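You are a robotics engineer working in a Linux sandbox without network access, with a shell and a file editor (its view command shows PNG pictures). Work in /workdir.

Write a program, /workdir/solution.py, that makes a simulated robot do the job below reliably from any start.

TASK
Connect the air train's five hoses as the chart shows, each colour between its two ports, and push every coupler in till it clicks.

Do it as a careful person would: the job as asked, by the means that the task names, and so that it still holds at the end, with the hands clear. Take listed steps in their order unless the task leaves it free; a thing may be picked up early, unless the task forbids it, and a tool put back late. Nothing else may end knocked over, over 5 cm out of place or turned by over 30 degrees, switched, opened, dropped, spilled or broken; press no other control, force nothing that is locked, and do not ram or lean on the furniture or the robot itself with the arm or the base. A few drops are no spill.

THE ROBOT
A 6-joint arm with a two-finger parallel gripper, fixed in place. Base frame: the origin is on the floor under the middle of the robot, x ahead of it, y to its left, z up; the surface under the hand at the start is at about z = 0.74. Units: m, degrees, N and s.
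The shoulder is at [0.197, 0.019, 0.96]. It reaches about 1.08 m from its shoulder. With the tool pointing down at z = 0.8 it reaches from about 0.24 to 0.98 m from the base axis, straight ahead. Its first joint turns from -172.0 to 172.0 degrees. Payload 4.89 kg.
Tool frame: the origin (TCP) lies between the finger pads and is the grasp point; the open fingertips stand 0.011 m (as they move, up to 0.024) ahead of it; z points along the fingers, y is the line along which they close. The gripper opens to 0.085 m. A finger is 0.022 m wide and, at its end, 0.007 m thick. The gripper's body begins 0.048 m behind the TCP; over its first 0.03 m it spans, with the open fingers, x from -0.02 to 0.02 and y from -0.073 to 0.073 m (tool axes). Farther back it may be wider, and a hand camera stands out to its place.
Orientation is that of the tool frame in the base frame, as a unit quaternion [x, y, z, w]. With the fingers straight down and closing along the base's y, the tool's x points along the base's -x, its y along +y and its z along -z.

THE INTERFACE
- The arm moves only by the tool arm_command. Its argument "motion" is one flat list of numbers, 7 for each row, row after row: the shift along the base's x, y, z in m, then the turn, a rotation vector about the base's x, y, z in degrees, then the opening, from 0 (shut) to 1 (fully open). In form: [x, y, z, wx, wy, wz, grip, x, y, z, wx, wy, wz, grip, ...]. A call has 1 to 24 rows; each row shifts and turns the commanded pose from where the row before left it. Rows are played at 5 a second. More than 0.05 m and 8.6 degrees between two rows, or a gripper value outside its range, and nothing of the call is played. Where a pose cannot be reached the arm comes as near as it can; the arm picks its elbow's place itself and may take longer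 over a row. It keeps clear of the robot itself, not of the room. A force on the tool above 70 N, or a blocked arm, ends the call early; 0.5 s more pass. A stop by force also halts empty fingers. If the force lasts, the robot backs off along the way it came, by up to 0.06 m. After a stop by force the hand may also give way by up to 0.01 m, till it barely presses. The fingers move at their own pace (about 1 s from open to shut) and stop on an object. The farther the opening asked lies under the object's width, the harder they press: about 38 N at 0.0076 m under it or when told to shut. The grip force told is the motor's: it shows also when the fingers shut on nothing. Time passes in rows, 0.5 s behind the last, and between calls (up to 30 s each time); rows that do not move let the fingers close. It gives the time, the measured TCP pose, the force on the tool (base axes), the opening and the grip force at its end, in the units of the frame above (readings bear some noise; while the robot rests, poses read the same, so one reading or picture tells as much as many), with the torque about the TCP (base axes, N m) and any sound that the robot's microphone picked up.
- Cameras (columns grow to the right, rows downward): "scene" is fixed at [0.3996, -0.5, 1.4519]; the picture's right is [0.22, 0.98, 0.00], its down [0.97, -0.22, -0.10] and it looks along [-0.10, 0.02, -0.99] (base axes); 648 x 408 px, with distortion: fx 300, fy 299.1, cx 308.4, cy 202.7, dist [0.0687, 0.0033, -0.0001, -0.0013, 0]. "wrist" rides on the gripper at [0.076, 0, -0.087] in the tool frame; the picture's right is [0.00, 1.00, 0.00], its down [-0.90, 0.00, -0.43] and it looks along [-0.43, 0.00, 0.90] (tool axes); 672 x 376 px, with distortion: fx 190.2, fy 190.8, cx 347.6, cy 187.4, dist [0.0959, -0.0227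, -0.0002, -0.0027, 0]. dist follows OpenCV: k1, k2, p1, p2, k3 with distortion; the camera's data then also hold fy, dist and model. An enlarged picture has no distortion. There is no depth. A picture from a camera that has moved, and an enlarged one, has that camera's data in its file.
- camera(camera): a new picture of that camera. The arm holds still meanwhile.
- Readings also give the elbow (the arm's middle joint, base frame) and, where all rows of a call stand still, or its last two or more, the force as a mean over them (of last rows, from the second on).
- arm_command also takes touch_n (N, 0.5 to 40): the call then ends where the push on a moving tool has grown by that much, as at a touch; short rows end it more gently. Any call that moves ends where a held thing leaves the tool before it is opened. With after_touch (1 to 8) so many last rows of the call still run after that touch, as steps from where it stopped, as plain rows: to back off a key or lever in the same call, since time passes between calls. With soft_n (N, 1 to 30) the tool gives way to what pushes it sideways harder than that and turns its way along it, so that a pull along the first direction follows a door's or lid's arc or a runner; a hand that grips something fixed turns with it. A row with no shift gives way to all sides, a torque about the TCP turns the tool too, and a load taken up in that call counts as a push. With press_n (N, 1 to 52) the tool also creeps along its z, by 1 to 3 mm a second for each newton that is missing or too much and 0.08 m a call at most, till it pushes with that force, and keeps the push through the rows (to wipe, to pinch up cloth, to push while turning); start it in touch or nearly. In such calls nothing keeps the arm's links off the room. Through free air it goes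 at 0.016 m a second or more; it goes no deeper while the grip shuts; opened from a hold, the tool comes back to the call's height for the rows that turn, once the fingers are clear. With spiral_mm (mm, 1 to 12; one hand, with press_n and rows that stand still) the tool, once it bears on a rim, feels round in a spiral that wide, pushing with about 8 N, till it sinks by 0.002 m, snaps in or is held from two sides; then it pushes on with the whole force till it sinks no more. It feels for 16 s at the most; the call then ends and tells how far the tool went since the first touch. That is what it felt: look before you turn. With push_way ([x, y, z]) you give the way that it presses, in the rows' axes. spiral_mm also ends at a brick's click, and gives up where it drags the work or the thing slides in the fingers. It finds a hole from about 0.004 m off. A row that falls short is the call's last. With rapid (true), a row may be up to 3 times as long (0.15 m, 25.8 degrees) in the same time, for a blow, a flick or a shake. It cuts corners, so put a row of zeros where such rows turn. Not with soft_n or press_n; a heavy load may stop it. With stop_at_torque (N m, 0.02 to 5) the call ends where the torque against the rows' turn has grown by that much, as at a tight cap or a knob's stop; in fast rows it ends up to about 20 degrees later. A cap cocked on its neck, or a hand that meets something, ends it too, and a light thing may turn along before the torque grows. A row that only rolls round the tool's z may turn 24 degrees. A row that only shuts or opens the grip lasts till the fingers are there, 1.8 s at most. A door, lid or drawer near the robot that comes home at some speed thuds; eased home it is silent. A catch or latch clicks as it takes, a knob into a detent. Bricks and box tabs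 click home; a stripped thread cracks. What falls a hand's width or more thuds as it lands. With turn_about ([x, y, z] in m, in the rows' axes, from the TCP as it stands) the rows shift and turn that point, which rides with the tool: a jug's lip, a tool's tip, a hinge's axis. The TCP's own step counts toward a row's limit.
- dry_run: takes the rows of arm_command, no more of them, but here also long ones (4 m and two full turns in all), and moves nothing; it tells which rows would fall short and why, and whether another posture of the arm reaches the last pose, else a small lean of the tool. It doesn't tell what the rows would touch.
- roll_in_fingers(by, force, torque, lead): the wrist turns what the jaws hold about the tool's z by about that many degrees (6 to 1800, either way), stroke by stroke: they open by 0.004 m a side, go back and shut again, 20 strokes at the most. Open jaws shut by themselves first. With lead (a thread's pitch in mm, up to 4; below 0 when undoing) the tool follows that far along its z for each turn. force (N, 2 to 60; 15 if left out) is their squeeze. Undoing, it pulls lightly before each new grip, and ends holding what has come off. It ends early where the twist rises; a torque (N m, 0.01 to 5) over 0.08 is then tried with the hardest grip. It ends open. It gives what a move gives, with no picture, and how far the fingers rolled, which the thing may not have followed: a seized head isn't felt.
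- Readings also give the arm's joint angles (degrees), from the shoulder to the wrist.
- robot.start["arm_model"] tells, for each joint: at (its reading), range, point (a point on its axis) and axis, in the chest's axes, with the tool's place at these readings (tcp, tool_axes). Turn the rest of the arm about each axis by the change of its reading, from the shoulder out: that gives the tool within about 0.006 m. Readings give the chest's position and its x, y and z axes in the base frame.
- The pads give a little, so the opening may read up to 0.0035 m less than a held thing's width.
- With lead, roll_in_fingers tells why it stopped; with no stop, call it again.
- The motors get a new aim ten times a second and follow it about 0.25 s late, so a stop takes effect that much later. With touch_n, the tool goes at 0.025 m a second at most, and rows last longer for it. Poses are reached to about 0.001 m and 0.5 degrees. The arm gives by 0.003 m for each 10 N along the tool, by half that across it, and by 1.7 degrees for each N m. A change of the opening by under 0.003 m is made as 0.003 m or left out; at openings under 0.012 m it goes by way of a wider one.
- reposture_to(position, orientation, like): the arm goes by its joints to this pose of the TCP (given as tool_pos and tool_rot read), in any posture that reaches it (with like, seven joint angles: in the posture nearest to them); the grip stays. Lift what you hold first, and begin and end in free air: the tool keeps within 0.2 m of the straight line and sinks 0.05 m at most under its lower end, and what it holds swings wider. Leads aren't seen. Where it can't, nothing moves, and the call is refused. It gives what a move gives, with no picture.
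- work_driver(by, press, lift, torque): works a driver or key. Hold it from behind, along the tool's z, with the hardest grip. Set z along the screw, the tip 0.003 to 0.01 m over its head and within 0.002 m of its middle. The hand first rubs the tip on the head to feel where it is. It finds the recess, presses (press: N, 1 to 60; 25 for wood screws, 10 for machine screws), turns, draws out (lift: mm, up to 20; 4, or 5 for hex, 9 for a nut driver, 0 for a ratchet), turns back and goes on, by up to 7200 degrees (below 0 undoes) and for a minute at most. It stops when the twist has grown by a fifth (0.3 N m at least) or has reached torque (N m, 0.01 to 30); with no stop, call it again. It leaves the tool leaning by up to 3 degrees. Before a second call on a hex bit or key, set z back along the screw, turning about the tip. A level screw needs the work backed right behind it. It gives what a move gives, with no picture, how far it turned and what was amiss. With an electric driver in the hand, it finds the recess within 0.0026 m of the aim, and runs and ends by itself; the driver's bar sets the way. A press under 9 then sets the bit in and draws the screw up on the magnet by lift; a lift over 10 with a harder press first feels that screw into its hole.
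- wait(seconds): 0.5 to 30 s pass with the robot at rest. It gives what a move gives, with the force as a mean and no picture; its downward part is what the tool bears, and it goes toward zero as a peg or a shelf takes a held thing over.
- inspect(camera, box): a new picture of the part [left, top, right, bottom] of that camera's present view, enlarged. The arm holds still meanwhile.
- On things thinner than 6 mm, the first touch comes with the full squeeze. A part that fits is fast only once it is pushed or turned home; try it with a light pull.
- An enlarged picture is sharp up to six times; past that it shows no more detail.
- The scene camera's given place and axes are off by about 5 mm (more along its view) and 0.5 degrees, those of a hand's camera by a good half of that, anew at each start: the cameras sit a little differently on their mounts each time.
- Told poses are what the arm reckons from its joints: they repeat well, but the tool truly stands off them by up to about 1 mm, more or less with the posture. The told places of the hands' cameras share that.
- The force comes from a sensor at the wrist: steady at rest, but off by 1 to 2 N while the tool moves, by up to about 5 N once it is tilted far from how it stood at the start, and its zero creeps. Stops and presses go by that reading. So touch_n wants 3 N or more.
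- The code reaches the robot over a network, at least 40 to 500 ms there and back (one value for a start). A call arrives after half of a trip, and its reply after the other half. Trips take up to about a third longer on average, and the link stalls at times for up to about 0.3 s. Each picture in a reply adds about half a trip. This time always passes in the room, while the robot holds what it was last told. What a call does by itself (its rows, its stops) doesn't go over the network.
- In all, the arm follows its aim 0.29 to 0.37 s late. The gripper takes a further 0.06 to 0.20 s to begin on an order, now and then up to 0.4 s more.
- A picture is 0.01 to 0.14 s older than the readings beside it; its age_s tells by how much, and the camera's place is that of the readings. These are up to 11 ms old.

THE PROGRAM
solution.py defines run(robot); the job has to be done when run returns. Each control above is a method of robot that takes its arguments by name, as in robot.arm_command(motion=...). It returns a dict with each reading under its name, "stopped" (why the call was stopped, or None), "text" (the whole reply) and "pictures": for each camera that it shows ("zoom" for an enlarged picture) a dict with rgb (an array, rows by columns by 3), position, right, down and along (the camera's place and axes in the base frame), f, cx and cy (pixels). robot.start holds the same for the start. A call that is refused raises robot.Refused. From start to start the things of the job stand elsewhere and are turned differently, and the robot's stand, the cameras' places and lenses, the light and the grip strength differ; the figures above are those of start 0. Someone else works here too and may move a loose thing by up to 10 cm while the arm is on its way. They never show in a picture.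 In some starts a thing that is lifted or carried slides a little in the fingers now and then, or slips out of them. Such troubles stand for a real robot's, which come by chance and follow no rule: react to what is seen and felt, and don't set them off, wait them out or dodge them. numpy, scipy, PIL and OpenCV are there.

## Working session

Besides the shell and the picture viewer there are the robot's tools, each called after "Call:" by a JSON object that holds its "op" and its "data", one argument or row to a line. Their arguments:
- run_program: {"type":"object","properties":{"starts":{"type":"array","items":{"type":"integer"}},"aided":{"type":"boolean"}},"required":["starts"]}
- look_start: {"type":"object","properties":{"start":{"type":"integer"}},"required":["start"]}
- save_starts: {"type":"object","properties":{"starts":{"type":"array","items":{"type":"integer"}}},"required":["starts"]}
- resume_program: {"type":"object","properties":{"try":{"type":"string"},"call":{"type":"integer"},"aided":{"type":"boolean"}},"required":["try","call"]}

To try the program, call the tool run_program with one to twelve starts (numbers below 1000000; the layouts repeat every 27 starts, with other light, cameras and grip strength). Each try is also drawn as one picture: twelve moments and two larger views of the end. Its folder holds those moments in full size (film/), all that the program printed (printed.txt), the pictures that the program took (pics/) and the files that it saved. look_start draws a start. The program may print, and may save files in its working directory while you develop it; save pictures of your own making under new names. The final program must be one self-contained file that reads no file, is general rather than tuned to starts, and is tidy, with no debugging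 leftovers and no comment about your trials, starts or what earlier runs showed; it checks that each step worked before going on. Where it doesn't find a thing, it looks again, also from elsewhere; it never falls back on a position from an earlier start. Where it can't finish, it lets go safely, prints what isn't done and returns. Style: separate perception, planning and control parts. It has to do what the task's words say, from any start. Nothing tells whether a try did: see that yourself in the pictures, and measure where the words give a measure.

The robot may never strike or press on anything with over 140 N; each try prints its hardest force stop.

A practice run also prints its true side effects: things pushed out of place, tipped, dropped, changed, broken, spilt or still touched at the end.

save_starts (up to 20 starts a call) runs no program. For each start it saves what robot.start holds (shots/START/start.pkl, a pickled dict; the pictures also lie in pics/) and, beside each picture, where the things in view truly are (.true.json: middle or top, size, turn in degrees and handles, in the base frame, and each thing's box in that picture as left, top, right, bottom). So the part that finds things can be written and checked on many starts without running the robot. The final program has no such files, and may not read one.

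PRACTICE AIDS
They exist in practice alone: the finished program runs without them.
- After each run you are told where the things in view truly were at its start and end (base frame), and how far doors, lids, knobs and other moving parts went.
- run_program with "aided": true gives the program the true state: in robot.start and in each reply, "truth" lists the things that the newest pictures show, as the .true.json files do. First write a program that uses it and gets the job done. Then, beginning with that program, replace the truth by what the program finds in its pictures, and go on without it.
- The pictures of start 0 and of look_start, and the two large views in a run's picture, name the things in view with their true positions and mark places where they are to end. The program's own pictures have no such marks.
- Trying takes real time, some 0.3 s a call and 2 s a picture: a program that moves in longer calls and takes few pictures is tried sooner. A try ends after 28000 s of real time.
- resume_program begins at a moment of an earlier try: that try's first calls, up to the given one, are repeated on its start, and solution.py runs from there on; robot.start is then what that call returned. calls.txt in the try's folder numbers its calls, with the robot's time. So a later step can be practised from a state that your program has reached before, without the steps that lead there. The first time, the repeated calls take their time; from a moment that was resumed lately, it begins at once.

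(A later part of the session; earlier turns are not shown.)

```bash
cd /workdir && cat src/50_job.py tools/devwrap.py tools/build.sh tools/off.py
```

```text
# ----------------------------------------------------------------------------
# 5. The job's steps
# ----------------------------------------------------------------------------

CARRY_Z = BENCH_Z + 0.085
TRAVEL_Z = BENCH_Z + 0.11
PUSH_FORCE = 22.0
MOST_ROUNDS = 45
COLOUR_OF = {port: colour for colour, ports in CHART.items() for port in ports}


class Job:
    def __init__(self, robot):
        self.arm = Arm(robot)
        self.train = None
        self.bench = None
        self.plugged = set()
        self.failures = dict.fromkeys(CHART, 0)
        self.failed_pinches = []
        self.awkward = []
        self.sounds_checked = 0

    # Getting about and looking

    def go(self, goal, lowest=TRAVEL_Z, **options):
        if not self.arm.move(*route(self.arm.pose, goal, self.train, lowest), **options):
            raise Trouble("the arm didn't get where it should")

    def view_ports(self, left, turn=0.0, distance=0.09, height=0.175, tilt=30.0):
        """A view of the ports round `left`, from `turn` degrees off their axis."""
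        middle = self.train.place(0.0, left, PORT_Z)
        heading = self.train.heading + turn
        pose = Pose(middle - distance * direction(heading), heading, tilt).at_height(BENCH_Z + height)
        self.arm.move(*route(self.arm.pose, pose, self.train, TRAVEL_Z), settle=2)
        return self.arm.look_at(middle, 2.0)

    def locate_train(self):
        """Look round for the row of ports, then measure it and the camera from near by."""
        facing = np.clip(heading_of(self.arm.pose.position), -55.0, 55.0)
        for azimuth in sorted(facing + np.arange(-90.0, 91.0, 30.0), key=lambda a: abs(a - facing) + 0.2 * abs(a)):
            if abs(azimuth) > 100.0:
                continue
            self.arm.move(Pose(0.47 * direction(azimuth) + 1.09 * UP, azimuth, 20.0), settle=1)
            self.train = find_train(self.arm.look(1.0))
            if self.train is None:
                continue
            pictures = [self.view_ports(*place).picture for place in (
                (0.19, 0.0), (0.11, -42.0, 0.13), (-0.03, 0.0, 0.06, 0.12, 28.0), (-0.13, 42.0, 0.13), (-0.22, 0.0))]
            fitted = calibrate(pictures, self.train)
            if fitted:
                self.train, self.arm.mount = fitted
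                print("train", self.train, self.arm.mount)  # DEV
                return
            self.arm.move(self.arm.pose.shifted(-0.1 * self.train.axes[:, 0]).at_height(1.09))
        raise Trouble("the air train wasn't found")

    def survey(self, left=0.0, ahead=-0.095):
        """Map the bench from above. Gives the loose couplers of each unfinished hose."""
        self.arm.move(*route(self.arm.pose, Pose(self.train.place(ahead, left, BENCH_Z + 0.345),
                                                 self.train.heading, -8.0), self.train, TRAVEL_Z), settle=1)
        views = [self.arm.look(2.0, u, 0.31) for u in (0.28, 0.755)]
        self.bench = BenchMap(views, self.train, (-0.42, 0.01), (-0.62, 0.62))
        loose = {}
        for colour, ports in CHART.items():
            missing = len(set(ports) - self.plugged)
            found = self.lying_couplers(self.bench, views[0], colour)[:missing] if missing else []
            if found:
                loose[colour] = found
        return loose

    def lying_couplers(self, bench, view, colour):
        """The couplers on the map, without the plugged ones that the view casts on it."""
        sleeves = [self.train.port(name) - SLEEVE[1] * self.train.axes[:, 0] for name in self.plugged]
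        casts = [view.on_level(view.project(sleeve), BENCH_Z + 0.006) for sleeve in sleeves]
        return [coupler for coupler in find_couplers(bench, colour)
                if all(np.linalg.norm(coupler.centre - cast) > 0.02 for cast in casts)]

    def close_map(self, point, zoom, reach):
        view = self.arm.look_at(point, zoom)
        ahead, left, _ = self.train.local(point)
        return view, BenchMap([view], self.train, (ahead - reach, ahead + reach), (left - reach, left + reach))

    def hover(self, pose, height=0.075):
        """Stand over a pinch, with its place in view between the camera and the fingers."""
        over = pose.shifted(height * UP + 0.012 * direction(pose.heading))
        short = max(0.015 - room_to_train(over, self.train), 0.0)
        self.go(over.shifted(-short * self.train.axes[:, 0]), settle=2)

    # Taking hold

    def pinch(self, pinch, width):
        """Go down with the fingers just open enough and close on a thing of this width."""
        arm = self.arm
        if abs(arm.gap - pinch.gap) > 0.002:
            arm.set_gap(pinch.gap)
        if not arm.move(pinch.pose.shifted(0.05 * UP), pinch.pose.shifted(0.018 * UP), settle=1):
            raise Trouble("the hand didn't get over the pinch")
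        arm.move(pinch.pose, step=0.003, touch_n=5.0)
        short = arm.measured().position[2] - pinch.pose.position[2]
        if short < 0.003:
            arm.set_gap(0.0)
        print("   pinch", round(short * 1e3, 1), arm.gap, arm.force)  # DEV
        if short >= 0.003 or not -0.003 < arm.gap - width < 0.0015:
            self.failed_pinches.append(pinch.pose.position)
            raise Trouble("the fingers met something else")

    def take(self, coupler, grasp):
        """Look at a coupler closely and grip its sleeve. None where the fingers have no room."""
        self.arm.grip = GRASP_GAP / FULL_OPENING
        self.hover(grasp.pose)
        view, bench = self.close_map(coupler.centre, 2.6, 0.075)
        near = [other for other in self.lying_couplers(bench, view, coupler.colour)
                if np.linalg.norm(other.centre - coupler.centre) < 0.02 and other.axis @ coupler.axis > 0.8]
        if not near:
            raise Trouble(f"the {coupler.colour} coupler isn't where it was")
        coupler = fit_lying(view, min(near, key=lambda other: np.linalg.norm(other.centre - coupler.centre)))
        grasp = plan_grasp(bench, obstacle_layers(bench), coupler, self.plugged)
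        print("   close", coupler, grasp.blockers, round(grasp.room, 3))  # DEV
        if grasp.blockers or coupler.score < 0.6:
            return None
        self.pinch(grasp, 2 * SLEEVE[2])
        pose = self.arm.measured()
        hold = Hold.of(replace(coupler, heading=pose.heading), pose)
        hold.centre[1] = 0.0
        return hold

    def anchor(self, colour):
        """The port in which this hose's other end sits, if it does."""
        return next((self.train.port(name) for name in CHART[colour] if name in self.plugged), None)

    def draw_clear(self, coupler):
        """Lift a hemmed-in coupler by its hose and lay it down in a free place."""
        arm, layers = self.arm, obstacle_layers(self.bench)
        plan = plan_hose_pinch(self.bench, layers, coupler, self.plugged, self.failed_pinches)
        if plan is None:
            raise Trouble(f"there is no room to take the {coupler.colour} hose")
        pinch, length, flip = plan
        place = clear_place(self.bench, layers, coupler, self.anchor(coupler.colour))
        arm.grip = HOSE_GAP / FULL_OPENING
        self.hover(pinch.pose)
        view, bench = self.close_map(pinch.pose.at_height(BENCH_Z).position, 2.2, 0.075)
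        pinch = refit_hose_pinch(bench, pinch, coupler.colour, self.plugged)
        print("   hose", pinch, length, flip, self.train.local(place))  # DEV
        if pinch is None:
            self.failed_pinches.append(plan[0].pose.position)
            raise Trouble(f"the {coupler.colour} hose can't be taken there")
        self.pinch(pinch, 2 * HOSE_RADIUS)
        heading = pinch.pose.heading - flip
        down = pinch_pose(place - length * direction(heading), pinch.pose.heading, 0.0).shifted(0.006 * UP)
        down = down.shifted(-max(0.02 - room_to_train(down, self.train), 0.0) * self.train.axes[:, 0])
        lift = min(length + 0.03, 0.15)
        over = down.shifted(lift * UP + 0.6 * length * direction(heading))
        self.go(over, lowest=over.position[2], step=0.02)
        arm.move(down.shifted(0.015 * UP), step=0.015)
        arm.move(down, step=0.004, touch_n=5.0)
        self.let_go()

    def let_go(self):
        self.arm.set_gap(0.026)
        self.arm.move(self.arm.pose.at_height(max(TRAVEL_Z, self.arm.pose.position[2])))

    def lay_down(self, hold):
        """Put the held coupler on a free place on the bench."""
        coupler = hold.coupler(self.arm.pose)
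        place = clear_place(self.bench, obstacle_layers(self.bench), coupler, self.anchor(hold.colour))
        down = pinch_pose(place, self.arm.pose.heading, GRASP_TILT)
        self.go(down.shifted(0.03 * UP), lowest=CARRY_Z, step=0.025)
        self.arm.move(down, step=0.004, touch_n=4.0)
        self.let_go()

    # Plugging in

    def check_hold(self, hold):
        """Measure how the coupler sits in the hand now."""
        if self.arm.gap < 2 * SLEEVE[2] - 0.003:
            raise Trouble(f"the {hold.colour} coupler slipped out")
        view = self.arm.look(3.6, v=0.63)
        pose = self.arm.measured()
        fitted = fit_held(view, hold.coupler(pose))
        seen = Hold.of(fitted, pose)
        print("   held", (seen.centre * 1e3).round(1), round(seen.level_tilt, 1), "was", (hold.centre * 1e3).round(1), round(hold.level_tilt, 1), round(fitted.score, 2), self.arm.force)  # DEV
        return seen if fitted.score > 0.55 else None

    def push_home(self):
        """Push the held coupler into the port before it. True where it snapped in."""
        mark = len(self.arm.sounds)
        self.arm.press_in(self.train.axes[:, 0], PUSH_FORCE, 0.005)
        print("   push", self.arm.sounds[mark:], self.arm.reading.get("the tool went since the first touch", np.zeros(3)) @ self.train.axes * 1e3, self.arm.reading["stopped"][18:40] if self.arm.reading["stopped"] else None)  # DEV
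        return self.arm.heard("snap", mark)

    def plug(self, hold, port):
        """Carry the held coupler to its port and push it in till it snaps."""
        arm, ahead = self.arm, self.train.axes[:, 0]
        mouth = self.train.port(port)
        self.go(hold.pose_for(mouth - 0.028 * ahead, NOSE[1], self.train.heading), lowest=CARRY_Z, step=0.025, settle=1)
        for _ in range(3):
            seen = self.check_hold(hold)
            if seen is None or not seen.fit_to_push:
                break
            hold = seen
            if not arm.move(hold.pose_for(mouth - 0.012 * ahead, NOSE[1], self.train.heading),
                            hold.pose_for(mouth - 0.003 * ahead, NOSE[1], self.train.heading), step=0.008):
                break
            if self.push_home():
                print("   at", self.train.local(hold.coupler(arm.measured()).at(SLEEVE[1]) - mouth + self.train.place(0, 0, 0)) * 1e3)  # DEV
                self.plugged.add(port)
                self.let_go()
                self.check_ports([port])
                return
            arm.move(arm.pose.shifted(-0.02 * ahead), step=0.005)
            arm.move(hold.pose_for(mouth - 0.028 * ahead, NOSE[1], self.train.heading), settle=1)
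        self.lay_down(hold)
        raise Trouble(f"the {hold.colour} coupler didn't go into {port} and was laid down")

    def reseat(self, port):
        """Grip a coupler that sits loosely in its port and push it home."""
        arm, ahead = self.arm, self.train.axes[:, 0]
        level = Coupler(COLOUR_OF[port], np.append(self.train.middle, BENCH_Z + SLEEVE[2]), self.train.heading)
        hold = Hold.of(level, pinch_pose(level.at(-0.006), self.train.heading, GRASP_TILT))
        pose = hold.pose_for(self.train.port(port), SLEEVE[1], self.train.heading)
        arm.grip = 0.028 / FULL_OPENING
        self.go(pose.shifted(0.03 * UP - 0.008 * ahead))
        if arm.move(pose, step=0.004, touch_n=5.0):
            arm.set_gap(0.0)
            self.push_home()
        self.let_go()

    def check_ports(self, ports):
        """Look at these ports, and keep as plugged only those whose couplers are home."""
        self.sounds_checked = len(self.arm.sounds)
        for port in sorted(ports, key=PORTS.get):
            for attempt in range(4):
                state = port_state(self.view_port(port, (0.0, 0.0, -25.0, 25.0)[attempt]),
                                   self.train, port, COLOUR_OF[port])
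                if state == "partly in":
                    self.reseat(port)
                elif state != "unclear":
                    break
            if state in ("home", "partly in"):
                self.plugged.add(port)
            elif state == "empty":
                self.plugged.discard(port)

    def view_port(self, port, turn):
        mouth = self.train.port(port)
        heading = self.train.heading + turn
        self.go(Pose(mouth - 0.022 * direction(heading), heading, GRASP_TILT).at_height(TRAVEL_Z + 0.01), settle=1)
        return self.arm.look_at(mouth - 0.015 * self.train.axes[:, 0], 4.0)

    # The whole job

    def find_loose(self):
        for left, ahead in ((0.0, -0.095), (0.22, -0.13), (-0.22, -0.13), (0.0, -0.22)):
            loose = self.survey(left, ahead)
            if loose:
                return loose
        self.check_ports(PORTS)
        return None

    def next_end(self):
        loose = self.find_loose()
        if not loose:
            return
        coupler, port, grasp = choose_end(self.bench, loose, self.plugged, self.failures)
        print("end", coupler.colour, port, self.train.local(coupler.centre)[:2], round(wrapped(coupler.heading - self.train.heading)), round(coupler.score, 2), grasp.blockers, {c: len(v) for c, v in loose.items()})  # DEV
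        try:
            failed_here = any(np.linalg.norm(place[:2] - grasp.pose.position[:2]) < 0.012
                              for place in self.failed_pinches)
            hold = None if failed_here or grasp.blockers & {"train", "edge"} else self.take(coupler, grasp)
            if hold is None:
                self.draw_clear(coupler)
            else:
                self.plug(hold, port)
        except Trouble as trouble:
            print(f"Trying again: {trouble}.")
            self.failures[coupler.colour] += 1
            self.let_go()

    def work(self):
        self.locate_train()
        for _ in range(MOST_ROUNDS):
            if len(self.plugged) < len(PORTS):
                self.next_end()
            if len(self.plugged) == len(PORTS) or self.arm.heard("pop", self.sounds_checked):
                self.check_ports(self.plugged)
            if len(self.plugged) == len(PORTS):
                return

    def withdraw(self):
        self.let_go()
        if self.train is not None:
            rest = Pose(self.train.place(-0.2, 0.0, BENCH_Z + 0.28), self.train.heading)
            self.arm.move(*route(self.arm.pose, rest, self.train, TRAVEL_Z))


def run(robot):
    job = Job(robot)
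    try:
        job.work()
    except (Trouble, robot.Refused) as trouble:
        print(f"Stopped: {trouble}.")
    job.withdraw()
    undone = [f"{COLOUR_OF[port]} to {port}" for port in PORTS if port not in job.plugged]
    print("Not done: " + ", ".join(undone) + "." if undone else "All five hoses are connected and clicked home.")

# ---- development wrapper (not part of the final program)
import pickle as _pk, sys as _sys, traceback as _tb, time as _time
class _Rec:
    def __init__(s,r):
        s.r=r;s.start=r.start;s.Refused=r.Refused;s.log=[('start',{},s.strip(r.start))]
    @staticmethod
    def strip(o):
        o=dict(o)
        if o.get('pictures'):o['pictures']={c:{k:v for k,v in p.items() if k!='rgb'} for c,p in o['pictures'].items()}
        return o
    def __getattr__(s,n):
        def f(**kw):
            o=getattr(s.r,n)(**kw);s.log.append((n,kw,s.strip(o)));return o
        return f
_run=run
def run(robot):
    global print
    r=_Rec(robot);out=open('log.txt','w');_p=__builtins__['print'] if isinstance(__builtins__,dict) else __builtins__.print
    def print(*a):_p(f'[{len(r.log)-1}]',*a,file=out,flush=True)
    np.set_printoptions(precision=4,suppress=True,linewidth=200)
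    t=_time.process_time()
    try:_run(r)
    except Exception:
        _tb.print_exc(file=out);_p(_tb.format_exc()[-400:])
    finally:
        print('cpu',round(_time.process_time()-t,1));out.close();_pk.dump(r.log,open('rec.pkl','wb'));_p(''.join(open('log.txt').readlines()[-2:])[-200:].strip())
#!/bin/bash
cd /workdir
if [ "$1" = final ]; then cat src/*.py | grep -v '# DEV$' > solution.py; else cat src/*.py $1 tools/devwrap.py > solution.py; fi
python3 -m py_compile solution.py
import pickle,glob,sys,os,cv2,numpy as np
sys.path.insert(0,'/workdir/tools');from mont import mont
np.set_printoptions(precision=4,suppress=True,linewidth=200)
def source(): return ''.join(open(f).read() for f in sorted(glob.glob('/workdir/src/*.py')))
def load(d):
    log=pickle.load(open(f'{d}/rec.pkl','rb'))
    files=sorted(f for f in glob.glob(f'{d}/pics/*_zoom.png'))
    n=sum(1 for _,_,o in log if 'zoom' in o.get('pictures',{}))
    files=files[len(files)-n:];k=0
    for name,kw,o in log:
        for c,p in o.get('pictures',{}).items():
            if c=='zoom':p['rgb']=cv2.imread(files[k])[:,:,::-1].copy();p['file']=files[k];k+=1
            else:p['rgb']=cv2.imread(f'{d}/pics/000_{c}.png')[:,:,::-1].copy()
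    return log
def zooms(log): return [(i,o['pictures']['zoom']) for i,(n,kw,o) in enumerate(log) if 'zoom' in o.get('pictures',{})]
PAL={'red':(255,0,0),'yellow':(255,230,0),'green':(0,200,0),'blue':(0,60,255),'black':(0,0,0)}
def paint(maps):
    im=np.full(maps['red'].shape+(3,),255.)
    for k,c in PAL.items(): im+=maps[k][...,None]*(np.array(c)-255)
    return np.clip(im,0,255).astype(np.uint8)
```

```bash
cd /workdir && ls runs/011_start0 && cut -c1-200 runs/011_start0/log.txt | head -150
```

```text
calls.txt
film
film.png
log.txt
pics
printed.txt
rec.pkl
solution.py
[12] train Train(middle=array([ 0.5813, -0.4549]), heading=np.float64(-45.02344740162242)) [-0.0033 -0.0008  0.004   0.0014 -0.0011 -0.005 ]
[15] end yellow oil trap in [-0.08  -0.164] 75 0.98 set() {'red': 2, 'blue': 2, 'green': 2, 'yellow': 2, 'black': 2}
[17]    close Coupler(colour='yellow', centre=array([ 0.4086, -0.5137,  0.7473]), heading=np.float64(28.78340373981543), pitch=np.float64(-0.8170282107566152), score=np.float64(0.8554334730517898)) se
[20]    pinch 0.3 0.0148 [-0.28 -0.34  1.41]
[22]    held [-1.8  0.  19.9] 12.8 was [-1.8  0.  19.9] 12.8 0.88 [-0.2 -0.6 -0.1]
[24]    push ['snap'] [11.3137  0.0046  1.4   ] it sank and bears agai
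[24]    at [ 0.4701  0.6657 -0.4723]
[28]    port oil trap in -2.3 0.93
[31] end yellow cylinder out [-0.018 -0.13 ] 15 0.87 set() {'red': 2, 'blue': 2, 'green': 2, 'yellow': 1, 'black': 2}
[33]    close Coupler(colour='yellow', centre=array([ 0.4873, -0.5447,  0.7474]), heading=np.float64(324.725306081711), pitch=np.float64(-0.9007850240464641), score=np.float64(0.8793670834337206)) {'t
[35]    hose Pinch(pose=Pose(position=array([ 0.4424, -0.5132,  0.7641]), heading=np.float64(-31.500000000000384), tilt=0.0, roll=0.0), gap=0.017, blockers=set(), room=0.010015313214053847) 0.04 0.0 [
[38]    pinch 0.4 0.0048 [0.04 0.09 0.58]
[46] end yellow cylinder out [-0.064 -0.204] -30 0.97 set() {'red': 2, 'blue': 2, 'green': 2, 'yellow': 1, 'black': 2}
[48]    close Coupler(colour='yellow', centre=array([ 0.3927, -0.5558,  0.7473]), heading=np.float64(282.30240505785923), pitch=np.float64(-0.8708486716287799), score=np.float64(0.8424265667451064)) s
[51]    pinch 0.1 0.0148 [-0.24  0.02  2.38]
[53]    held [-2.3 -0.  19.9] 13.0 was [-2.3  0.  19.9] 13.0 0.86 [0.2 0.1 0.2]
[55]    push ['snap'] [11.0309  0.0045  1.8   ] it sank and bears agai
[55]    at [1.0001 0.751  0.1482]
[59]    port cylinder out -2.5 0.93
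[62] end green flowmeter out [-0.07   0.032] -75 0.96 set() {'red': 2, 'blue': 2, 'green': 2, 'black': 2}
[64]    close Coupler(colour='green', centre=array([ 0.5529, -0.3836,  0.7472]), heading=np.float64(238.83300400009517), pitch=np.float64(-0.680781462696649), score=np.float64(0.7672526047988968)) set
[67]    pinch 0.2 0.0148 [0.19 0.19 2.68]
[69]    held [-2.  -0.4 20.8] 11.7 was [-2.1  0.  20. ] 12.7 0.72 [-0.3 -0.3  0.2]
[71]    push [] [7.4953 0.1445 1.5   ] it sank and bears agai
[74]    held [-2.  -0.2 21.5] 9.9 was [-2.  -0.4 20.8] 11.7 0.74 [ 0.5 -0.3 -0.1]
[76]    push [] [6.9296 0.1443 0.9   ] it sank and bears agai
[79]    held [-2.  -0.2 21.5] 9.9 was [-2.  -0.2 21.5] 9.9 0.73 [ 0.3 -0.4 -0.3]
[81]    push ['snap'] [10.8894  0.0045  1.    ] it sank and bears agai
[81]    at [ 1.6526  0.1485 -1.8265]
[85]    port flowmeter out -0.6 0.73
[88] end green cylinder in [-0.106  0.072] -60 0.94 set() {'red': 2, 'blue': 2, 'green': 1, 'black': 2}
[90]    close Coupler(colour='green', centre=array([ 0.5569, -0.3295,  0.7472]), heading=np.float64(257.3020285551887), pitch=np.float64(-0.6705192715107491), score=np.float64(0.7712045075195947)) set
[93]    pinch 0.1 0.0148 [0.63 0.26 2.99]
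[96]    held [-2.8  0.  20. ] 12.8 was [-2.8  0.  20. ] 12.8 0.68 [0.3 0.5 0.2]
[98]    push ['snap'] [13.0814  0.0761  1.2   ] it sank and bears agai
[98]    at [ 1.4113  0.6982 -1.1043]
[102]    port cylinder in -0.7 0.74
[105] end red drier in [-0.18  -0.156] -67 0.66 {'yellow'} {'red': 2, 'blue': 2, 'black': 2}
[107]    close Coupler(colour='red', centre=array([ 0.3423, -0.4401,  0.7472]), heading=np.float64(247.3079942969795), pitch=np.float64(-0.6974914650813916), score=np.float64(0.7649033144104473)) {'ye
[109]    hose Pinch(pose=Pose(position=array([ 0.3586, -0.4006,  0.7641]), heading=np.float64(-114.5), tilt=0.0, roll=0.0), gap=0.017, blockers=set(), room=0.13846800993288175) 0.04 0.0 [-0.25   -0.12
[112]    pinch 0.3 0.0048 [ 1.34 -0.28  2.37]
[120] end red drier in [-0.266 -0.144] -97 0.95 set() {'red': 2, 'blue': 2, 'black': 2}
[122]    close Coupler(colour='red', centre=array([ 0.2917, -0.3673,  0.7473]), heading=np.float64(217.95287335194797), pitch=np.float64(0.401851844347858), score=np.float64(0.8381322803194401)) set()
[125]    pinch -0.1 0.0148 [ 0.66 -0.42  0.7 ]
[127]    held [-2.2 -0.4 20.4] 11.3 was [-2.3  0.  19.7] 11.5 0.69 [0.  0.  0.1]
[129]    push [] [7.6367 0.1445 1.1   ] it sank and bears agai
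[132]    held [-2.2 -0.4 20.4] 11.3 was [-2.2 -0.4 20.4] 11.3 0.68 [ 0.4 -0.1 -0.1]
[134]    push ['snap'] [10.6066  0.0043  0.9   ] it sank and bears agai
[134]    at [ 1.3554  0.0885 -0.6592]
[138]    port drier in -0.7 0.74
[141] end red pump out [-0.156 -0.16 ] -82 0.89 {'yellow'} {'red': 1, 'blue': 2, 'black': 2}
[143]    close Coupler(colour='red', centre=array([ 0.3576, -0.4577,  0.7474]), heading=np.float64(230.01877911604245), pitch=np.float64(-0.7122803869586183), score=np.float64(0.8630431059749714)) {'y
[145]    hose Pinch(pose=Pose(position=array([ 0.4491, -0.3355,  0.7641]), heading=np.float64(-85.50000000000007), tilt=0.0, roll=0.0), gap=0.017, blockers=set(), room=0.13038756778701402) 0.155 0.0 [
[148]    pinch 0.3 0.0053 [-0.26 -0.15  0.64]
[156] end red pump out [-0.186 -0.122] -75 0.82 {'red'} {'red': 1, 'blue': 2, 'black': 2}
[158] Trying again: the red coupler isn't where it was.
[163] end red pump out [-0.188 -0.122] -75 0.82 {'red'} {'red': 1, 'blue': 2, 'black': 2}
[165]    close Coupler(colour='red', centre=array([ 0.365 , -0.4067,  0.7478]), heading=np.float64(243.05943681972045), pitch=np.float64(1.3894393711421786), score=np.float64(0.5055540359166242)) set(
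[167]    hose Pinch(pose=Pose(position=array([ 0.3778, -0.3716,  0.7641]), heading=np.float64(-111.9999999999998), tilt=0.0, roll=0.0), gap=0.017, blockers=set(), room=0.14206045320926755) 0.04 0.0 [-
[170]    pinch 0.1 0.0053 [ 0.01 -0.15  1.  ]
[178] end red pump out [-0.194 -0.072] -30 0.93 {'green', 'black'} {'red': 1, 'blue': 2, 'black': 2}
[180]    close Coupler(colour='red', centre=array([ 0.3953, -0.3693,  0.748 ]), heading=np.float64(291.77021148439576), pitch=np.float64(3.0082682383250696), score=np.float64(0.7886490299920623)) {'gr
[182]    hose Pinch(pose=Pose(position=array([ 0.3792, -0.3313,  0.7641]), heading=np.float64(-60.99999999999997), tilt=0.0, roll=0.0), gap=0.017, blockers=set(), room=0.1738793966312572) 0.04 0.0 [-0
[185]    pinch 0.2 0.0053 [-0.17  0.41  0.27]
[193] end red pump out [-0.18 -0.13] -52 0.89 {'yellow', 'black'} {'red': 1, 'blue': 2, 'black': 2}
[195]    close Coupler(colour='red', centre=array([ 0.3617, -0.4178,  0.7477]), heading=np.float64(267.4778701339213), pitch=np.float64(1.7532268138560194), score=np.float64(0.8066947878926819)) {'yel
[197]    hose Pinch(pose=Pose(position=array([ 0.3627, -0.3797,  0.7641]), heading=np.float64(-88.00000000000009), tilt=0.0, roll=0.0), gap=0.017, blockers=set(), room=0.15953705362746506) 0.04 0.0 [-
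[200]    pinch 0.4 0.0053 [-0.07  0.56  0.24]
[208] end red pump out [-0.204  0.   ] 8 0.86 set() {'red': 1, 'blue': 2, 'black': 2}
[210]    close Coupler(colour='red', centre=array([ 0.4377, -0.3112,  0.7477]), heading=np.float64(319.99538240812984), pitch=np.float64(1.8831260932091096), score=np.float64(0.7985081675993849)) set(
[213]    pinch 0.0 0.0148 [-0.34  0.61  3.07]
[215]    held [-2.5  0.  19.3] 10.0 was [-2.5  0.  19.3] 10.0 0.67 [0.1 0.6 0.1]
[217]    push ['snap'] [11.5965  0.1462  2.1   ] it sank and bears agai
[217]    at [ 0.0542  0.6159 -1.6778]
[221]    port pump out -0.7 0.74
[224] end blue drier out [-0.198 -0.184] 105 0.91 set() {'blue': 2, 'black': 2}
[226]    close Coupler(colour='blue', centre=array([ 0.3108, -0.4437,  0.7473]), heading=np.float64(61.0379019205786), pitch=np.float64(-0.22083830295969348), score=np.float64(0.7389196679135644)) set
[229]    pinch 0.2 0.0148 [-0.34  1.31  3.63]
[231]    held [-1.4 -0.  19.7] 12.2 was [-1.4  0.  19.7] 12.2 0.69 [-0.1  0.6  0.2]
[233]    push ['snap'] [13.5766 -0.4187  2.    ] it sank and bears agai
[233]    at [ 0.4349  0.5438 -0.0278]
[237]    port drier out -0.9 0.7
[240] end blue flowmeter in [-0.288 -0.14 ] 105 0.93 set() {'blue': 1, 'black': 2}
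[242]    close Coupler(colour='blue', centre=array([ 0.277 , -0.3482,  0.7473]), heading=np.float64(63.03400364892701), pitch=np.float64(-0.20428229075106488), score=np.float64(0.7150606296487435)) se
[245]    pinch -0.1 0.0148 [-0.55  1.25  1.32]
[248]    held [-1.7 -0.6 20.1] 9.2 was [-1.5  0.  19.4] 12.3 0.71 [-0.9  0.5 -0.5]
[250]    push ['snap'] [10.7481 -0.137   1.2   ] it sank and bears agai
[250]    at [0.6104 0.0053 0.0827]
[254]    port flowmeter in -0.4 0.72
[257] end black gas counter in [-0.308  0.112] -90 0.88 {'yellow', 'black'} {'black': 2}
[259]    close Coupler(colour='black', centre=array([ 0.4411, -0.1585,  0.7472]), heading=np.float64(223.6525322169946), pitch=np.float64(-0.8650589293406646), score=np.float64(0.7966815493770822)) {'
[261]    hose Pinch(pose=Pose(position=array([ 0.482 , -0.1252,  0.7641]), heading=np.float64(-138.99999999999983), tilt=0.0, roll=0.0), gap=0.017, blockers=set(), room=0.233480202548948) 0.045 0.0 [-
[264]    pinch 0.2 0.0053 [0.16 0.58 0.14]
[272] end black gas counter in [-0.23   0.084] -60 0.93 set() {'black': 2}
[274]    close Coupler(colour='black', centre=array([ 0.4769, -0.2346,  0.7472]), heading=np.float64(252.43704311718574), pitch=np.float64(-0.7476501685936301), score=np.float64(0.8049325423774861)) s
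[277]    pinch -0.1 0.0148 [-0.26  0.28  0.4 ]
[279]    held [-1.1  0.1 20.1] 11.7 was [-1.9  0.  19.7] 12.5 0.77 [-0.5  0.5 -0.3]
[281]    push [] [9.6165 0.2868 1.3   ] it sank and bears agai
[284]    held [-1.1  0.1 20.1] 11.7 was [-1.1  0.1 20.1] 11.7 0.75 [ 0.   0.4 -0.7]
[286]    push ['snap'] [11.1723  0.0046  0.6   ] it sank and bears agai
[286]    at [ 0.8157  0.6304 -0.4866]
[290]    port gas counter in -0.5 0.78
[293] end black oil trap out [-0.162 -0.094] -52 0.69 {'red'} {'black': 1}
[295] Trying again: the black coupler isn't where it was.
[300] end black oil trap out [-0.162 -0.098] -30 0.69 {'red'} {'black': 1}
[302] Trying again: the black coupler isn't where it was.
[307] end black oil trap out [-0.162 -0.098] -30 0.68 {'red'} {'black': 1}
[309] Trying again: the black coupler isn't where it was.
[314] end black oil trap out [-0.162 -0.098] -30 0.7 {'red'} {'black': 1}
[316] Trying again: the black coupler isn't where it was.
[321] end black oil trap out [-0.162 -0.098] -30 0.68 {'red'} {'black': 1}
[323] Trying again: the black coupler isn't where it was.
[328] end black oil trap out [-0.162 -0.098] -30 0.7 {'red'} {'black': 1}
[330] Trying again: the black coupler isn't where it was.
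[335] end black oil trap out [-0.162 -0.098] -30 0.68 {'red'} {'black': 1}
[337] Trying again: the black coupler isn't where it was.
[342] end black oil trap out [-0.162 -0.098] -30 0.69 {'red'} {'black': 1}
[344] Trying again: the black coupler isn't where it was.
[349] end black oil trap out [-0.162 -0.094] -52 0.69 {'red'} {'black': 1}
[351] Trying again: the black coupler isn't where it was.
[356] end black oil trap out [-0.162 -0.098] -30 0.68 {'red'} {'black': 1}
[358] Trying again: the black coupler isn't where it was.
[363] end black oil trap out [-0.162 -0.098] -30 0.68 {'red'} {'black': 1}
[365] Trying again: the black coupler isn't where it was.
[370] end black oil trap out [-0.162 -0.098] -30 0.68 {'red'} {'black': 1}
[372] Trying again: the black coupler isn't where it was.
[377] end black oil trap out [-0.162 -0.098] -30 0.68 {'red'} {'black': 1}
[379] Trying again: the black coupler isn't where it was.
[384] end black oil trap out [-0.156 -0.1  ] 0 0.67 {'yellow', 'black', 'red'} {'black': 1}
[386] Trying again: the black coupler isn't where it was.
[391] end black oil trap out [-0.162 -0.098] -30 0.69 set() {'black': 1}
[393] Trying again: the black coupler isn't where it was.
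[398] end black oil trap out [-0.162 -0.098] -30 0.69 set() {'black': 1}
[400] Trying again: the black coupler isn't where it was.
[405] end black oil trap out [-0.162 -0.098] -30 0.67 {'red'} {'black': 1}
[407] Trying again: the black coupler isn't where it was.
[412] end black oil trap out [-0.162 -0.098] -30 0.68 {'red'} {'black': 1}
[414] Trying again: the black coupler isn't where it was.
[419] end black oil trap out [-0.162 -0.098] -30 0.68 {'red'} {'black': 1}
[421] Trying again: the black coupler isn't where it was.
[426] end black oil trap out [-0.162 -0.098] -30 0.68 set() {'black': 1}
[428] Trying again: the black coupler isn't where it was.
[433] end black oil trap out [-0.162 -0.098] -30 0.68 {'red'} {'black': 1}
[435] Trying again: the black coupler isn't where it was.
[440] end black oil trap out [-0.162 -0.098] -30 0.67 set() {'black': 1}
[442] Trying again: the black coupler isn't where it was.
[447] end black oil trap out [-0.164 -0.098] -37 0.68 {'yellow'} {'black': 1}
[449] Trying again: the black coupler isn't where it was.
[454] end black oil trap out [-0.162 -0.098] -30 0.67 {'red'} {'black': 1}
[456] Trying again: the black coupler isn't where it was.
```

```bash
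cd /workdir && ls runs/ | tr '\n' ' '; ls runs/011_start0/film; ls runs/*.png 2>/dev/null; nproc; free -g
```

```text
002_start1 004_start0 005_start0 006_start0 007_start0 008_start0 009_start0 010_start1 010_start14 010_start17 010_start19 010_start20 010_start25 010_start4 010_start8 011_start0 011_start5 011_start9 00_0s.png
01_42s.png
02_67s.png
03_103s.png
04_155s.png
05_222s.png
06_276s.png
07_383s.png
08_527s.png
09_688s.png
10_767s.png
11_859s.png
2
               total        used        free      shared  buff/cache   available
Mem:               3           0           3           0           0           3
Swap:              0           0           0
```

View /workdir/runs/011_start0/film.png

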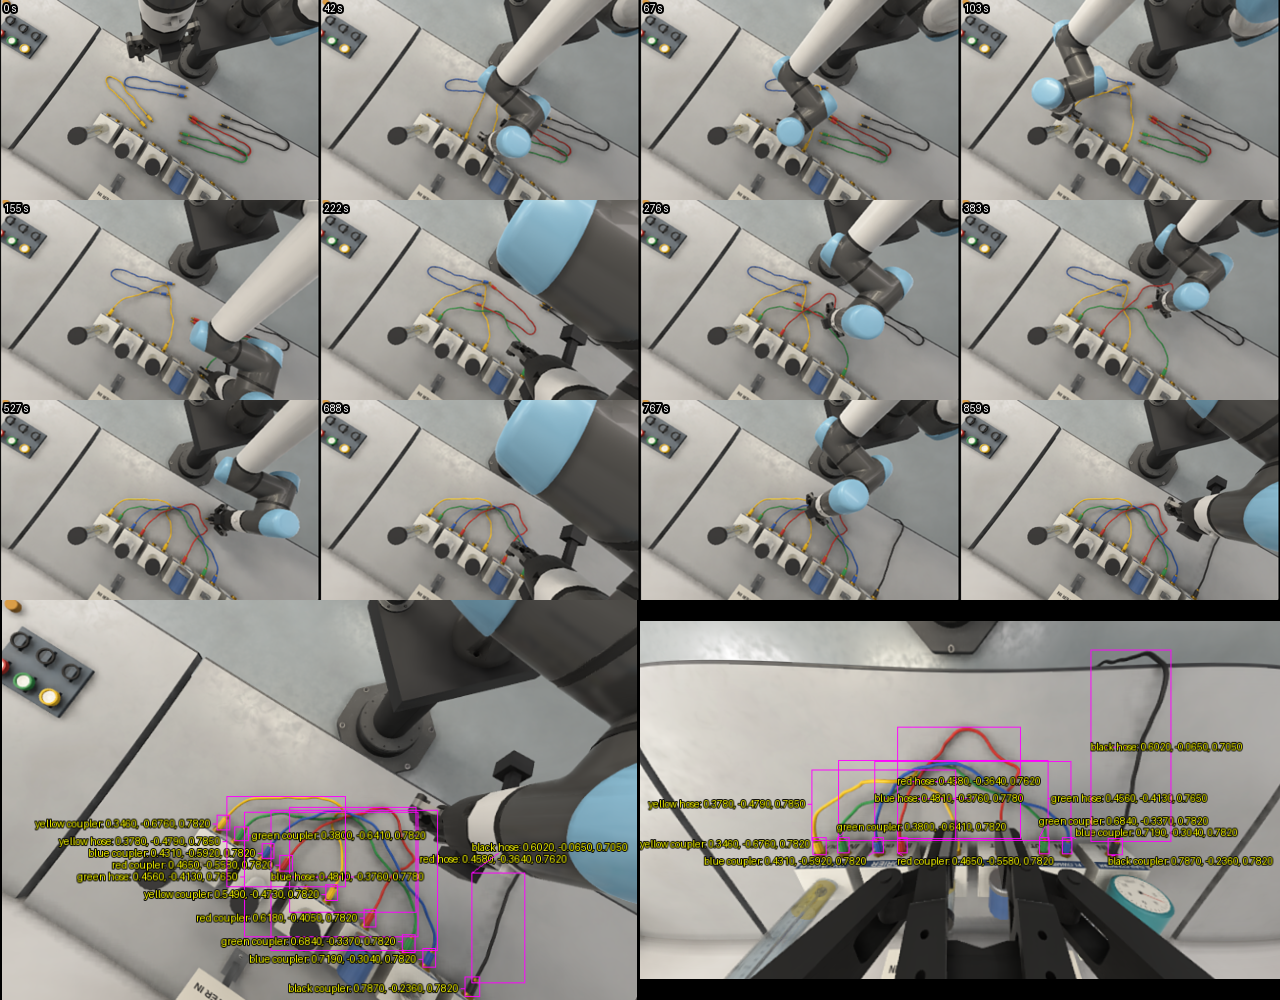

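```bash
cd /workdir && cut -c1-220 runs/011_start9/log.txt | sed -e 's/np.float64//g' -e 's/Coupler(colour=//' -e 's/Pinch(pose=Pose(position=array//' | awk 'NR<=140' | cut -c1-170
```

```text
[12] train Train(middle=array([ 0.6545, -0.5244]), heading=(-44.89285497242597)) [ 0.0007  0.0005  0.0037 -0.0007  0.0002 -0.003 ]
[15] end red drier in [-0.078  0.002] -105 0.92 set() {'red': 2, 'blue': 2, 'green': 2, 'yellow': 2, 'black': 2}
[17]    close 'red', centre=array([ 0.5979, -0.4677,  0.7473]), heading=(213.15509446435723), pitch=(-0.5218560971555173), score=(0.782071336353444)) set() 0.018
[20]    pinch 0.0 0.0147 [-0.12 -0.37  3.08]
[22]    held [-1.4  0.  19.6] 12.7 was [-1.4  0.  19.6] 12.7 0.61 [-0.8  0.9 -1. ]
[24]    push ['snap'] [13.7882 -0.2379  1.7   ] it sank and bears agai
[24]    at [-0.7761 -1.4314 -0.2705]
[28]    port drier in -0.9 0.75
[31] end red pump out [-0.01  -0.058] -45 0.87 {'train', 'black'} {'red': 1, 'blue': 2, 'green': 2, 'yellow': 2, 'black': 2}
[33]    hose ([ 0.5917, -0.5071,  0.7641]), heading=(-46.993564480389495), tilt=0.0, roll=0.0), gap=0.017, blockers=set(), room=0.008213896597979829) 0.05500000000000001 
[36]    pinch 0.3 0.0051 [-0.24  0.66  2.73]
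[44] end red pump out [-0.114  0.028] 7 0.97 set() {'red': 1, 'blue': 2, 'green': 2, 'yellow': 2, 'black': 2}
[46]    close 'red', centre=array([ 0.5933, -0.4233,  0.7472]), heading=(323.7617016764155), pitch=(-1.1491163184588524), score=(0.7645105386680189)) set() 0.106
[49]    pinch 0.0 0.0147 [-1.5   0.99  2.84]
[51]    held [-1.4 -0.  19.7] 13.1 was [-1.4  0.  19.7] 13.1 0.6 [-1.4  0.4 -1.2]
[53]    push [] [ 8.9093 -0.1581  2.4   ] it sank and bears agai
[56]    held [-1.5  1.5 20.4] 14.4 was [-1.4 -0.  19.7] 13.1 0.67 [-0.5  0.7 -1. ]
[58]    push [] [ 7.0711 -0.0132  1.4   ] it sank and bears agai
[61]    held [-1.5  1.5 20.4] 14.4 was [-1.5  1.5 20.4] 14.4 0.67 [-0.8  0.3 -1.1]
[63]    push ['snap'] [11.2428 -0.0917  1.5   ] it sank and bears agai
[63]    at [ 1.7406  0.226  -1.5347]
[67]    port pump out -1.1 0.75
[70] end green flowmeter out [-0.06   0.162] -83 0.97 set() {'blue': 2, 'green': 2, 'yellow': 2, 'black': 2}
[72]    close 'green', centre=array([ 0.7242, -0.367 ,  0.7473]), heading=(232.24577260329835), pitch=(-0.4639739681840954), score=(0.7705254461100508)) set() 0.008
[75]    pinch 0.0 0.0147 [-1.08 -0.03  4.17]
[76] Trying again: the arm didn't get where it should.
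[81] end yellow oil trap in [-0.118 -0.134] 90 0.92 set() {'blue': 2, 'green': 2, 'yellow': 2, 'black': 2}
[83]    close 'yellow', centre=array([ 0.476 , -0.5332,  0.7473]), heading=(50.0089464823596), pitch=(-0.6335159949980581), score=(0.4199614255336278)) {'red'} 0.051
[85]    hose ([ 0.4428, -0.5731,  0.7641]), heading=(50.99999999999969), tilt=0.0, roll=0.0), gap=0.017, blockers=set(), room=0.048234383327954364) 0.05 0.0 [-0.175  -0.1
[88]    pinch 0.4 0.0051 [0.53 0.52 0.52]
[96] end yellow oil trap in [-0.172 -0.116] 90 0.95 set() {'blue': 2, 'green': 2, 'yellow': 2, 'black': 2}
[98]    close 'yellow', centre=array([ 0.4515, -0.4812,  0.7473]), heading=(50.153296660132625), pitch=(-0.783684530978479), score=(0.8655570329202265)) set() 0.103
[101]    pinch 0.1 0.0147 [0.31 0.79 1.72]
[103]    held [-1.1  0.  19.6] 12.9 was [-1.1  0.  19.6] 12.9 0.85 [-0.7  0.8 -1.2]
[105]    push ['snap'] [15.339  -2.7864  1.6   ] it sank and bears agai
[105]    at [ 1.4637 -1.2236  0.0779]
[109]    port oil trap in 5.9 0.95
[113]    push [] [ 0.848  -0.2844  0.7   ] it sank and bears agai
[117]    port oil trap in 4.9 0.98
[121]    push [] [ 0.7772 -0.355   0.6   ] it sank and bears agai
[125]    port oil trap in 5.7 0.94
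[129]    push [] [ 1.2725 -0.1438  0.7   ] it sank and bears agai
[133]    port oil trap in -2.1 0.94
[136] end yellow cylinder out [-0.022 -0.04 ] 7 0.78 {'yellow', 'train'} {'blue': 2, 'green': 2, 'yellow': 1, 'black': 2}
[138]    hose ([ 0.5814, -0.5089,  0.7641]), heading=(-26.50000000000016), tilt=0.0, roll=0.0), gap=0.017, blockers=set(), room=0.015471497596888002) 0.04 0.0 [-0.13    0
[141]    pinch 0.2 0.0058 [-0.18  0.04  1.98]
[142] Trying again: the arm didn't get where it should.
[144]    off 7.5 1.4 [ 0.9  0.1 -0.4] [-54.5, 40.7, 0.0, 76.2, 113.8, 90.5, -27.8]
[148] end yellow cylinder out [-0.21  -0.118] -150 0.66 set() {'blue': 2, 'green': 2, 'yellow': 1, 'black': 2}
[151] Trying again: the yellow coupler isn't where it was.
[157] end yellow cylinder out [-0.21  -0.118] -150 0.67 set() {'blue': 2, 'green': 2, 'yellow': 1, 'black': 2}
[160] Trying again: the yellow coupler isn't where it was.
[166] end yellow cylinder out [-0.21  -0.118] -150 0.67 set() {'blue': 2, 'green': 2, 'yellow': 1, 'black': 2}
[169] Trying again: the yellow coupler isn't where it was.
[175] end black oil trap out [-0.212 -0.038] -75 0.85 set() {'blue': 2, 'green': 2, 'yellow': 1, 'black': 2}
[177]    close 'black', centre=array([ 0.476 , -0.4002,  0.7473]), heading=(241.2996319491339), pitch=(-0.3586639367144027), score=(0.5463087399979608)) set() 0.146
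[179]    hose ([ 0.4962, -0.3663,  0.7641]), heading=(-119.99999999999994), tilt=0.0, roll=0.0), gap=0.017, blockers=set(), room=0.1663069207391318) 0.04 0.0 [-0.27   -0.
[182]    pinch 0.3 0.0048 [-0.32  0.01 -0.3 ]
[190] end green flowmeter out [-0.074  0.16 ] -90 0.94 set() {'blue': 2, 'green': 2, 'yellow': 1, 'black': 2}
[192]    close 'green', centre=array([ 0.7131, -0.36  ,  0.7472]), heading=(228.70276597257163), pitch=(-0.575688473686922), score=(0.771536804258084)) set() 0.02
[195]    pinch 0.1 0.0147 [ 0.18 -0.86  0.71]
[197]    held [-1.5  0.  19.7] 12.5 was [-1.5  0.  19.7] 12.5 0.58 [-0.8  0.  -0.8]
[199]    push ['snap'] [11.5971  0.2612  1.4   ] it sank and bears agai
[199]    at [-0.831  -1.042  -1.4706]
[203]    port flowmeter out -0.8 0.74
[206] end green cylinder in [-0.078  0.088] -45 0.91 set() {'blue': 2, 'green': 1, 'yellow': 1, 'black': 2}
[208]    close 'green', centre=array([ 0.6607, -0.4074,  0.7473]), heading=(271.7138270236509), pitch=(-0.3644127466008781), score=(0.7817819995028935)) set() 0.043
[211]    pinch 0.0 0.0147 [-1.14 -0.39  2.57]
[214]    held [-1.1 -0.  19.6] 12.1 was [-1.1  0.  19.6] 12.1 0.62 [-0.7  1.4 -1. ]
[216]    push ['snap'] [11.1022  0.3328  1.2   ] it sank and bears agai
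[216]    at [-0.6219 -1.2563 -0.3322]
[220]    port cylinder in -0.2 0.74
[223] end black oil trap out [-0.274 -0.032] -83 0.97 {'black'} {'blue': 2, 'yellow': 1, 'black': 2}
[225]    close 'black', centre=array([ 0.4369, -0.3526,  0.7473]), heading=(235.70570460114476), pitch=(-0.6176115005299385), score=(0.8148243738104461)) set() 0.206
[228]    pinch -0.1 0.0147 [-0.11 -0.57  0.67]
[230]    held [-2.3  0.  19.7] 12.6 was [-2.3  0.  19.7] 12.6 0.69 [-1.2  1.  -1. ]
[232]    push ['snap'] [14.2827 -0.451   1.7   ] it sank and bears agai
[232]    at [-0.8425 -1.4465 -0.2743]
[236]    port oil trap out -0.9 0.8
[239] end black gas counter in [-0.09  -0.088] -45 0.79 {'black'} {'blue': 2, 'yellow': 1, 'black': 1}
[241]    close 'black', centre=array([ 0.5276, -0.5186,  0.7474]), heading=(264.1586286145161), pitch=(0.498731580647444), score=(0.8656375380159971)) {'black'} 0.029
[243]    hose ([ 0.5329, -0.4697,  0.7641]), heading=(-96.49999999999972), tilt=0.0, roll=0.0), gap=0.017, blockers=set(), room=0.054822299877478886) 0.06 0.0 [-0.175   0
[245]    pinch 6.8 0.0176 [ 0.1 -0.1  1.9]
[245] Trying again: the fingers met something else.
[250] end black gas counter in [-0.056 -0.074] 142 0.75 {'train', 'yellow', 'black'} {'blue': 2, 'yellow': 1, 'black': 1}
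[250] Trying again: there is no room to take the black hose.
[255] end black gas counter in [-0.056 -0.074] 142 0.75 {'train', 'yellow', 'black'} {'blue': 2, 'yellow': 1, 'black': 1}
[255] Trying again: there is no room to take the black hose.
[260] end black gas counter in [-0.056 -0.074] 142 0.76 {'train', 'yellow', 'black'} {'blue': 2, 'yellow': 1, 'black': 1}
[260] Trying again: there is no room to take the black hose.
[265] end yellow cylinder out [-0.03  -0.064] -135 0.75 {'yellow', 'train'} {'blue': 2, 'yellow': 1, 'black': 1}
[265] Trying again: there is no room to take the yellow hose.
[270] end black gas counter in [-0.056 -0.074] 142 0.76 {'train', 'yellow', 'black'} {'blue': 2, 'yellow': 1, 'black': 1}
[270] Trying again: there is no room to take the black hose.
[275] end blue drier out [-0.234 -0.118] 105 0.81 {'red', 'yellow'} {'blue': 2, 'yellow': 1, 'black': 1}
[277] Trying again: the blue coupler isn't where it was.
[282] end yellow cylinder out [-0.03  -0.064] -135 0.73 {'yellow', 'train'} {'blue': 2, 'yellow': 1, 'black': 1}
[282] Trying again: there is no room to take the yellow hose.
[287] end black gas counter in [-0.056 -0.074] 142 0.75 {'train', 'yellow', 'black'} {'blue': 2, 'yellow': 1, 'black': 1}
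[287] Trying again: there is no room to take the black hose.
[292] end blue drier out [-0.234 -0.118] 105 0.81 {'red', 'yellow'} {'blue': 2, 'yellow': 1, 'black': 1}
[294] Trying again: the blue coupler isn't where it was.
[299] end yellow cylinder out [-0.03  -0.064] -135 0.74 {'yellow', 'train'} {'blue': 2, 'yellow': 1, 'black': 1}
[299] Trying again: there is no room to take the yellow hose.
[304] end black gas counter in [-0.056 -0.074] 142 0.77 {'train', 'yellow', 'black'} {'blue': 2, 'yellow': 1, 'black': 1}
[304] Trying again: there is no room to take the black hose.
[309] end blue drier out [-0.234 -0.118] 105 0.82 {'red', 'yellow'} {'blue': 2, 'yellow': 1, 'black': 1}
[311] Trying again: the blue coupler isn't where it was.
[316] end yellow cylinder out [-0.03  -0.064] -135 0.74 {'yellow', 'train'} {'blue': 2, 'yellow': 1, 'black': 1}
[316] Trying again: there is no room to take the yellow hose.
[321] end black gas counter in [-0.056 -0.074] 142 0.75 {'train', 'yellow', 'black'} {'blue': 2, 'yellow': 1, 'black': 1}
[321] Trying again: there is no room to take the black hose.
[326] end blue drier out [-0.234 -0.118] 105 0.81 {'red', 'yellow'} {'blue': 2, 'yellow': 1, 'black': 1}
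[328] Trying again: the blue coupler isn't where it was.
[333] end yellow cylinder out [-0.03  -0.064] -135 0.74 {'yellow', 'train'} {'blue': 2, 'yellow': 1, 'black': 1}
[333] Trying again: there is no room to take the yellow hose.
[338] end black gas counter in [-0.056 -0.074] 142 0.75 {'train', 'yellow', 'black'} {'blue': 2, 'yellow': 1, 'black': 1}
[338] Trying again: there is no room to take the black hose.
[343] end blue drier out [-0.234 -0.118] 105 0.81 {'red', 'yellow'} {'blue': 2, 'yellow': 1, 'black': 1}
[345] Trying again: the blue coupler isn't where it was.
[350] end yellow cylinder out [-0.03  -0.064] -135 0.72 {'yellow', 'train'} {'blue': 2, 'yellow': 1, 'black': 1}
[350] Trying again: there is no room to take the yellow hose.
[355] end black gas counter in [-0.054 -0.064] 127 0.74 {'train', 'yellow', 'black'} {'blue': 2, 'yellow': 1, 'black': 1}
[355] Trying again: there is no room to take the black hose.
[360] end blue drier out [-0.234 -0.118] 105 0.81 {'red', 'yellow'} {'blue': 2, 'yellow': 1, 'black': 1}
[362] Trying again: the blue coupler isn't where it was.
[367] end yellow cylinder out [-0.03  -0.064] -135 0.73 {'yellow', 'train'} {'blue': 2, 'yellow': 1, 'black': 1}
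[367] Trying again: there is no room to take the yellow hose.
[372] end black gas counter in [-0.056 -0.074] 142 0.75 {'train', 'yellow', 'black'} {'blue': 2, 'yellow': 1, 'black': 1}
[372] Trying again: there is no room to take the black hose.
[377] end blue drier out [-0.234 -0.118] 105 0.81 {'red', 'yellow'} {'blue': 2, 'yellow': 1, 'black': 1}
[379] Trying again: the blue coupler isn't where it was.
[384] end black gas counter in [-0.056 -0.074] 142 0.75 {'train', 'yellow', 'black'} {'blue': 2, 'yellow': 1, 'black': 1}
[384] Trying again: there is no room to take the black hose.
[389] end yellow cylinder out [-0.11  -0.128] -150 0.75 {'train'} {'blue': 2, 'yellow': 1, 'black': 1}
[390]    off 2.2 0.2 [ 0.24  0.04 -0.19] [-59.8, 41.0, 0.0, 79.8, 120.7, 90.2, -49.8]
[392]    hose ([ 0.525 , -0.5474,  0.7641]), heading=(347.4996952897681), tilt=0.0, roll=0.0), gap=0.017, blockers=set(), room=0.027039450032474266) 0.04 180.0 [-0.155  -
[395]    pinch 0.4 0.0058 [0.28 0.32 0.33]
[403] end yellow cylinder out [-0.02  -0.116] 37 0.89 {'train'} {'blue': 2, 'yellow': 1, 'black': 1}
[405]    hose None 0.095 0.0 [-0.105  -0.12    0.7474]
```

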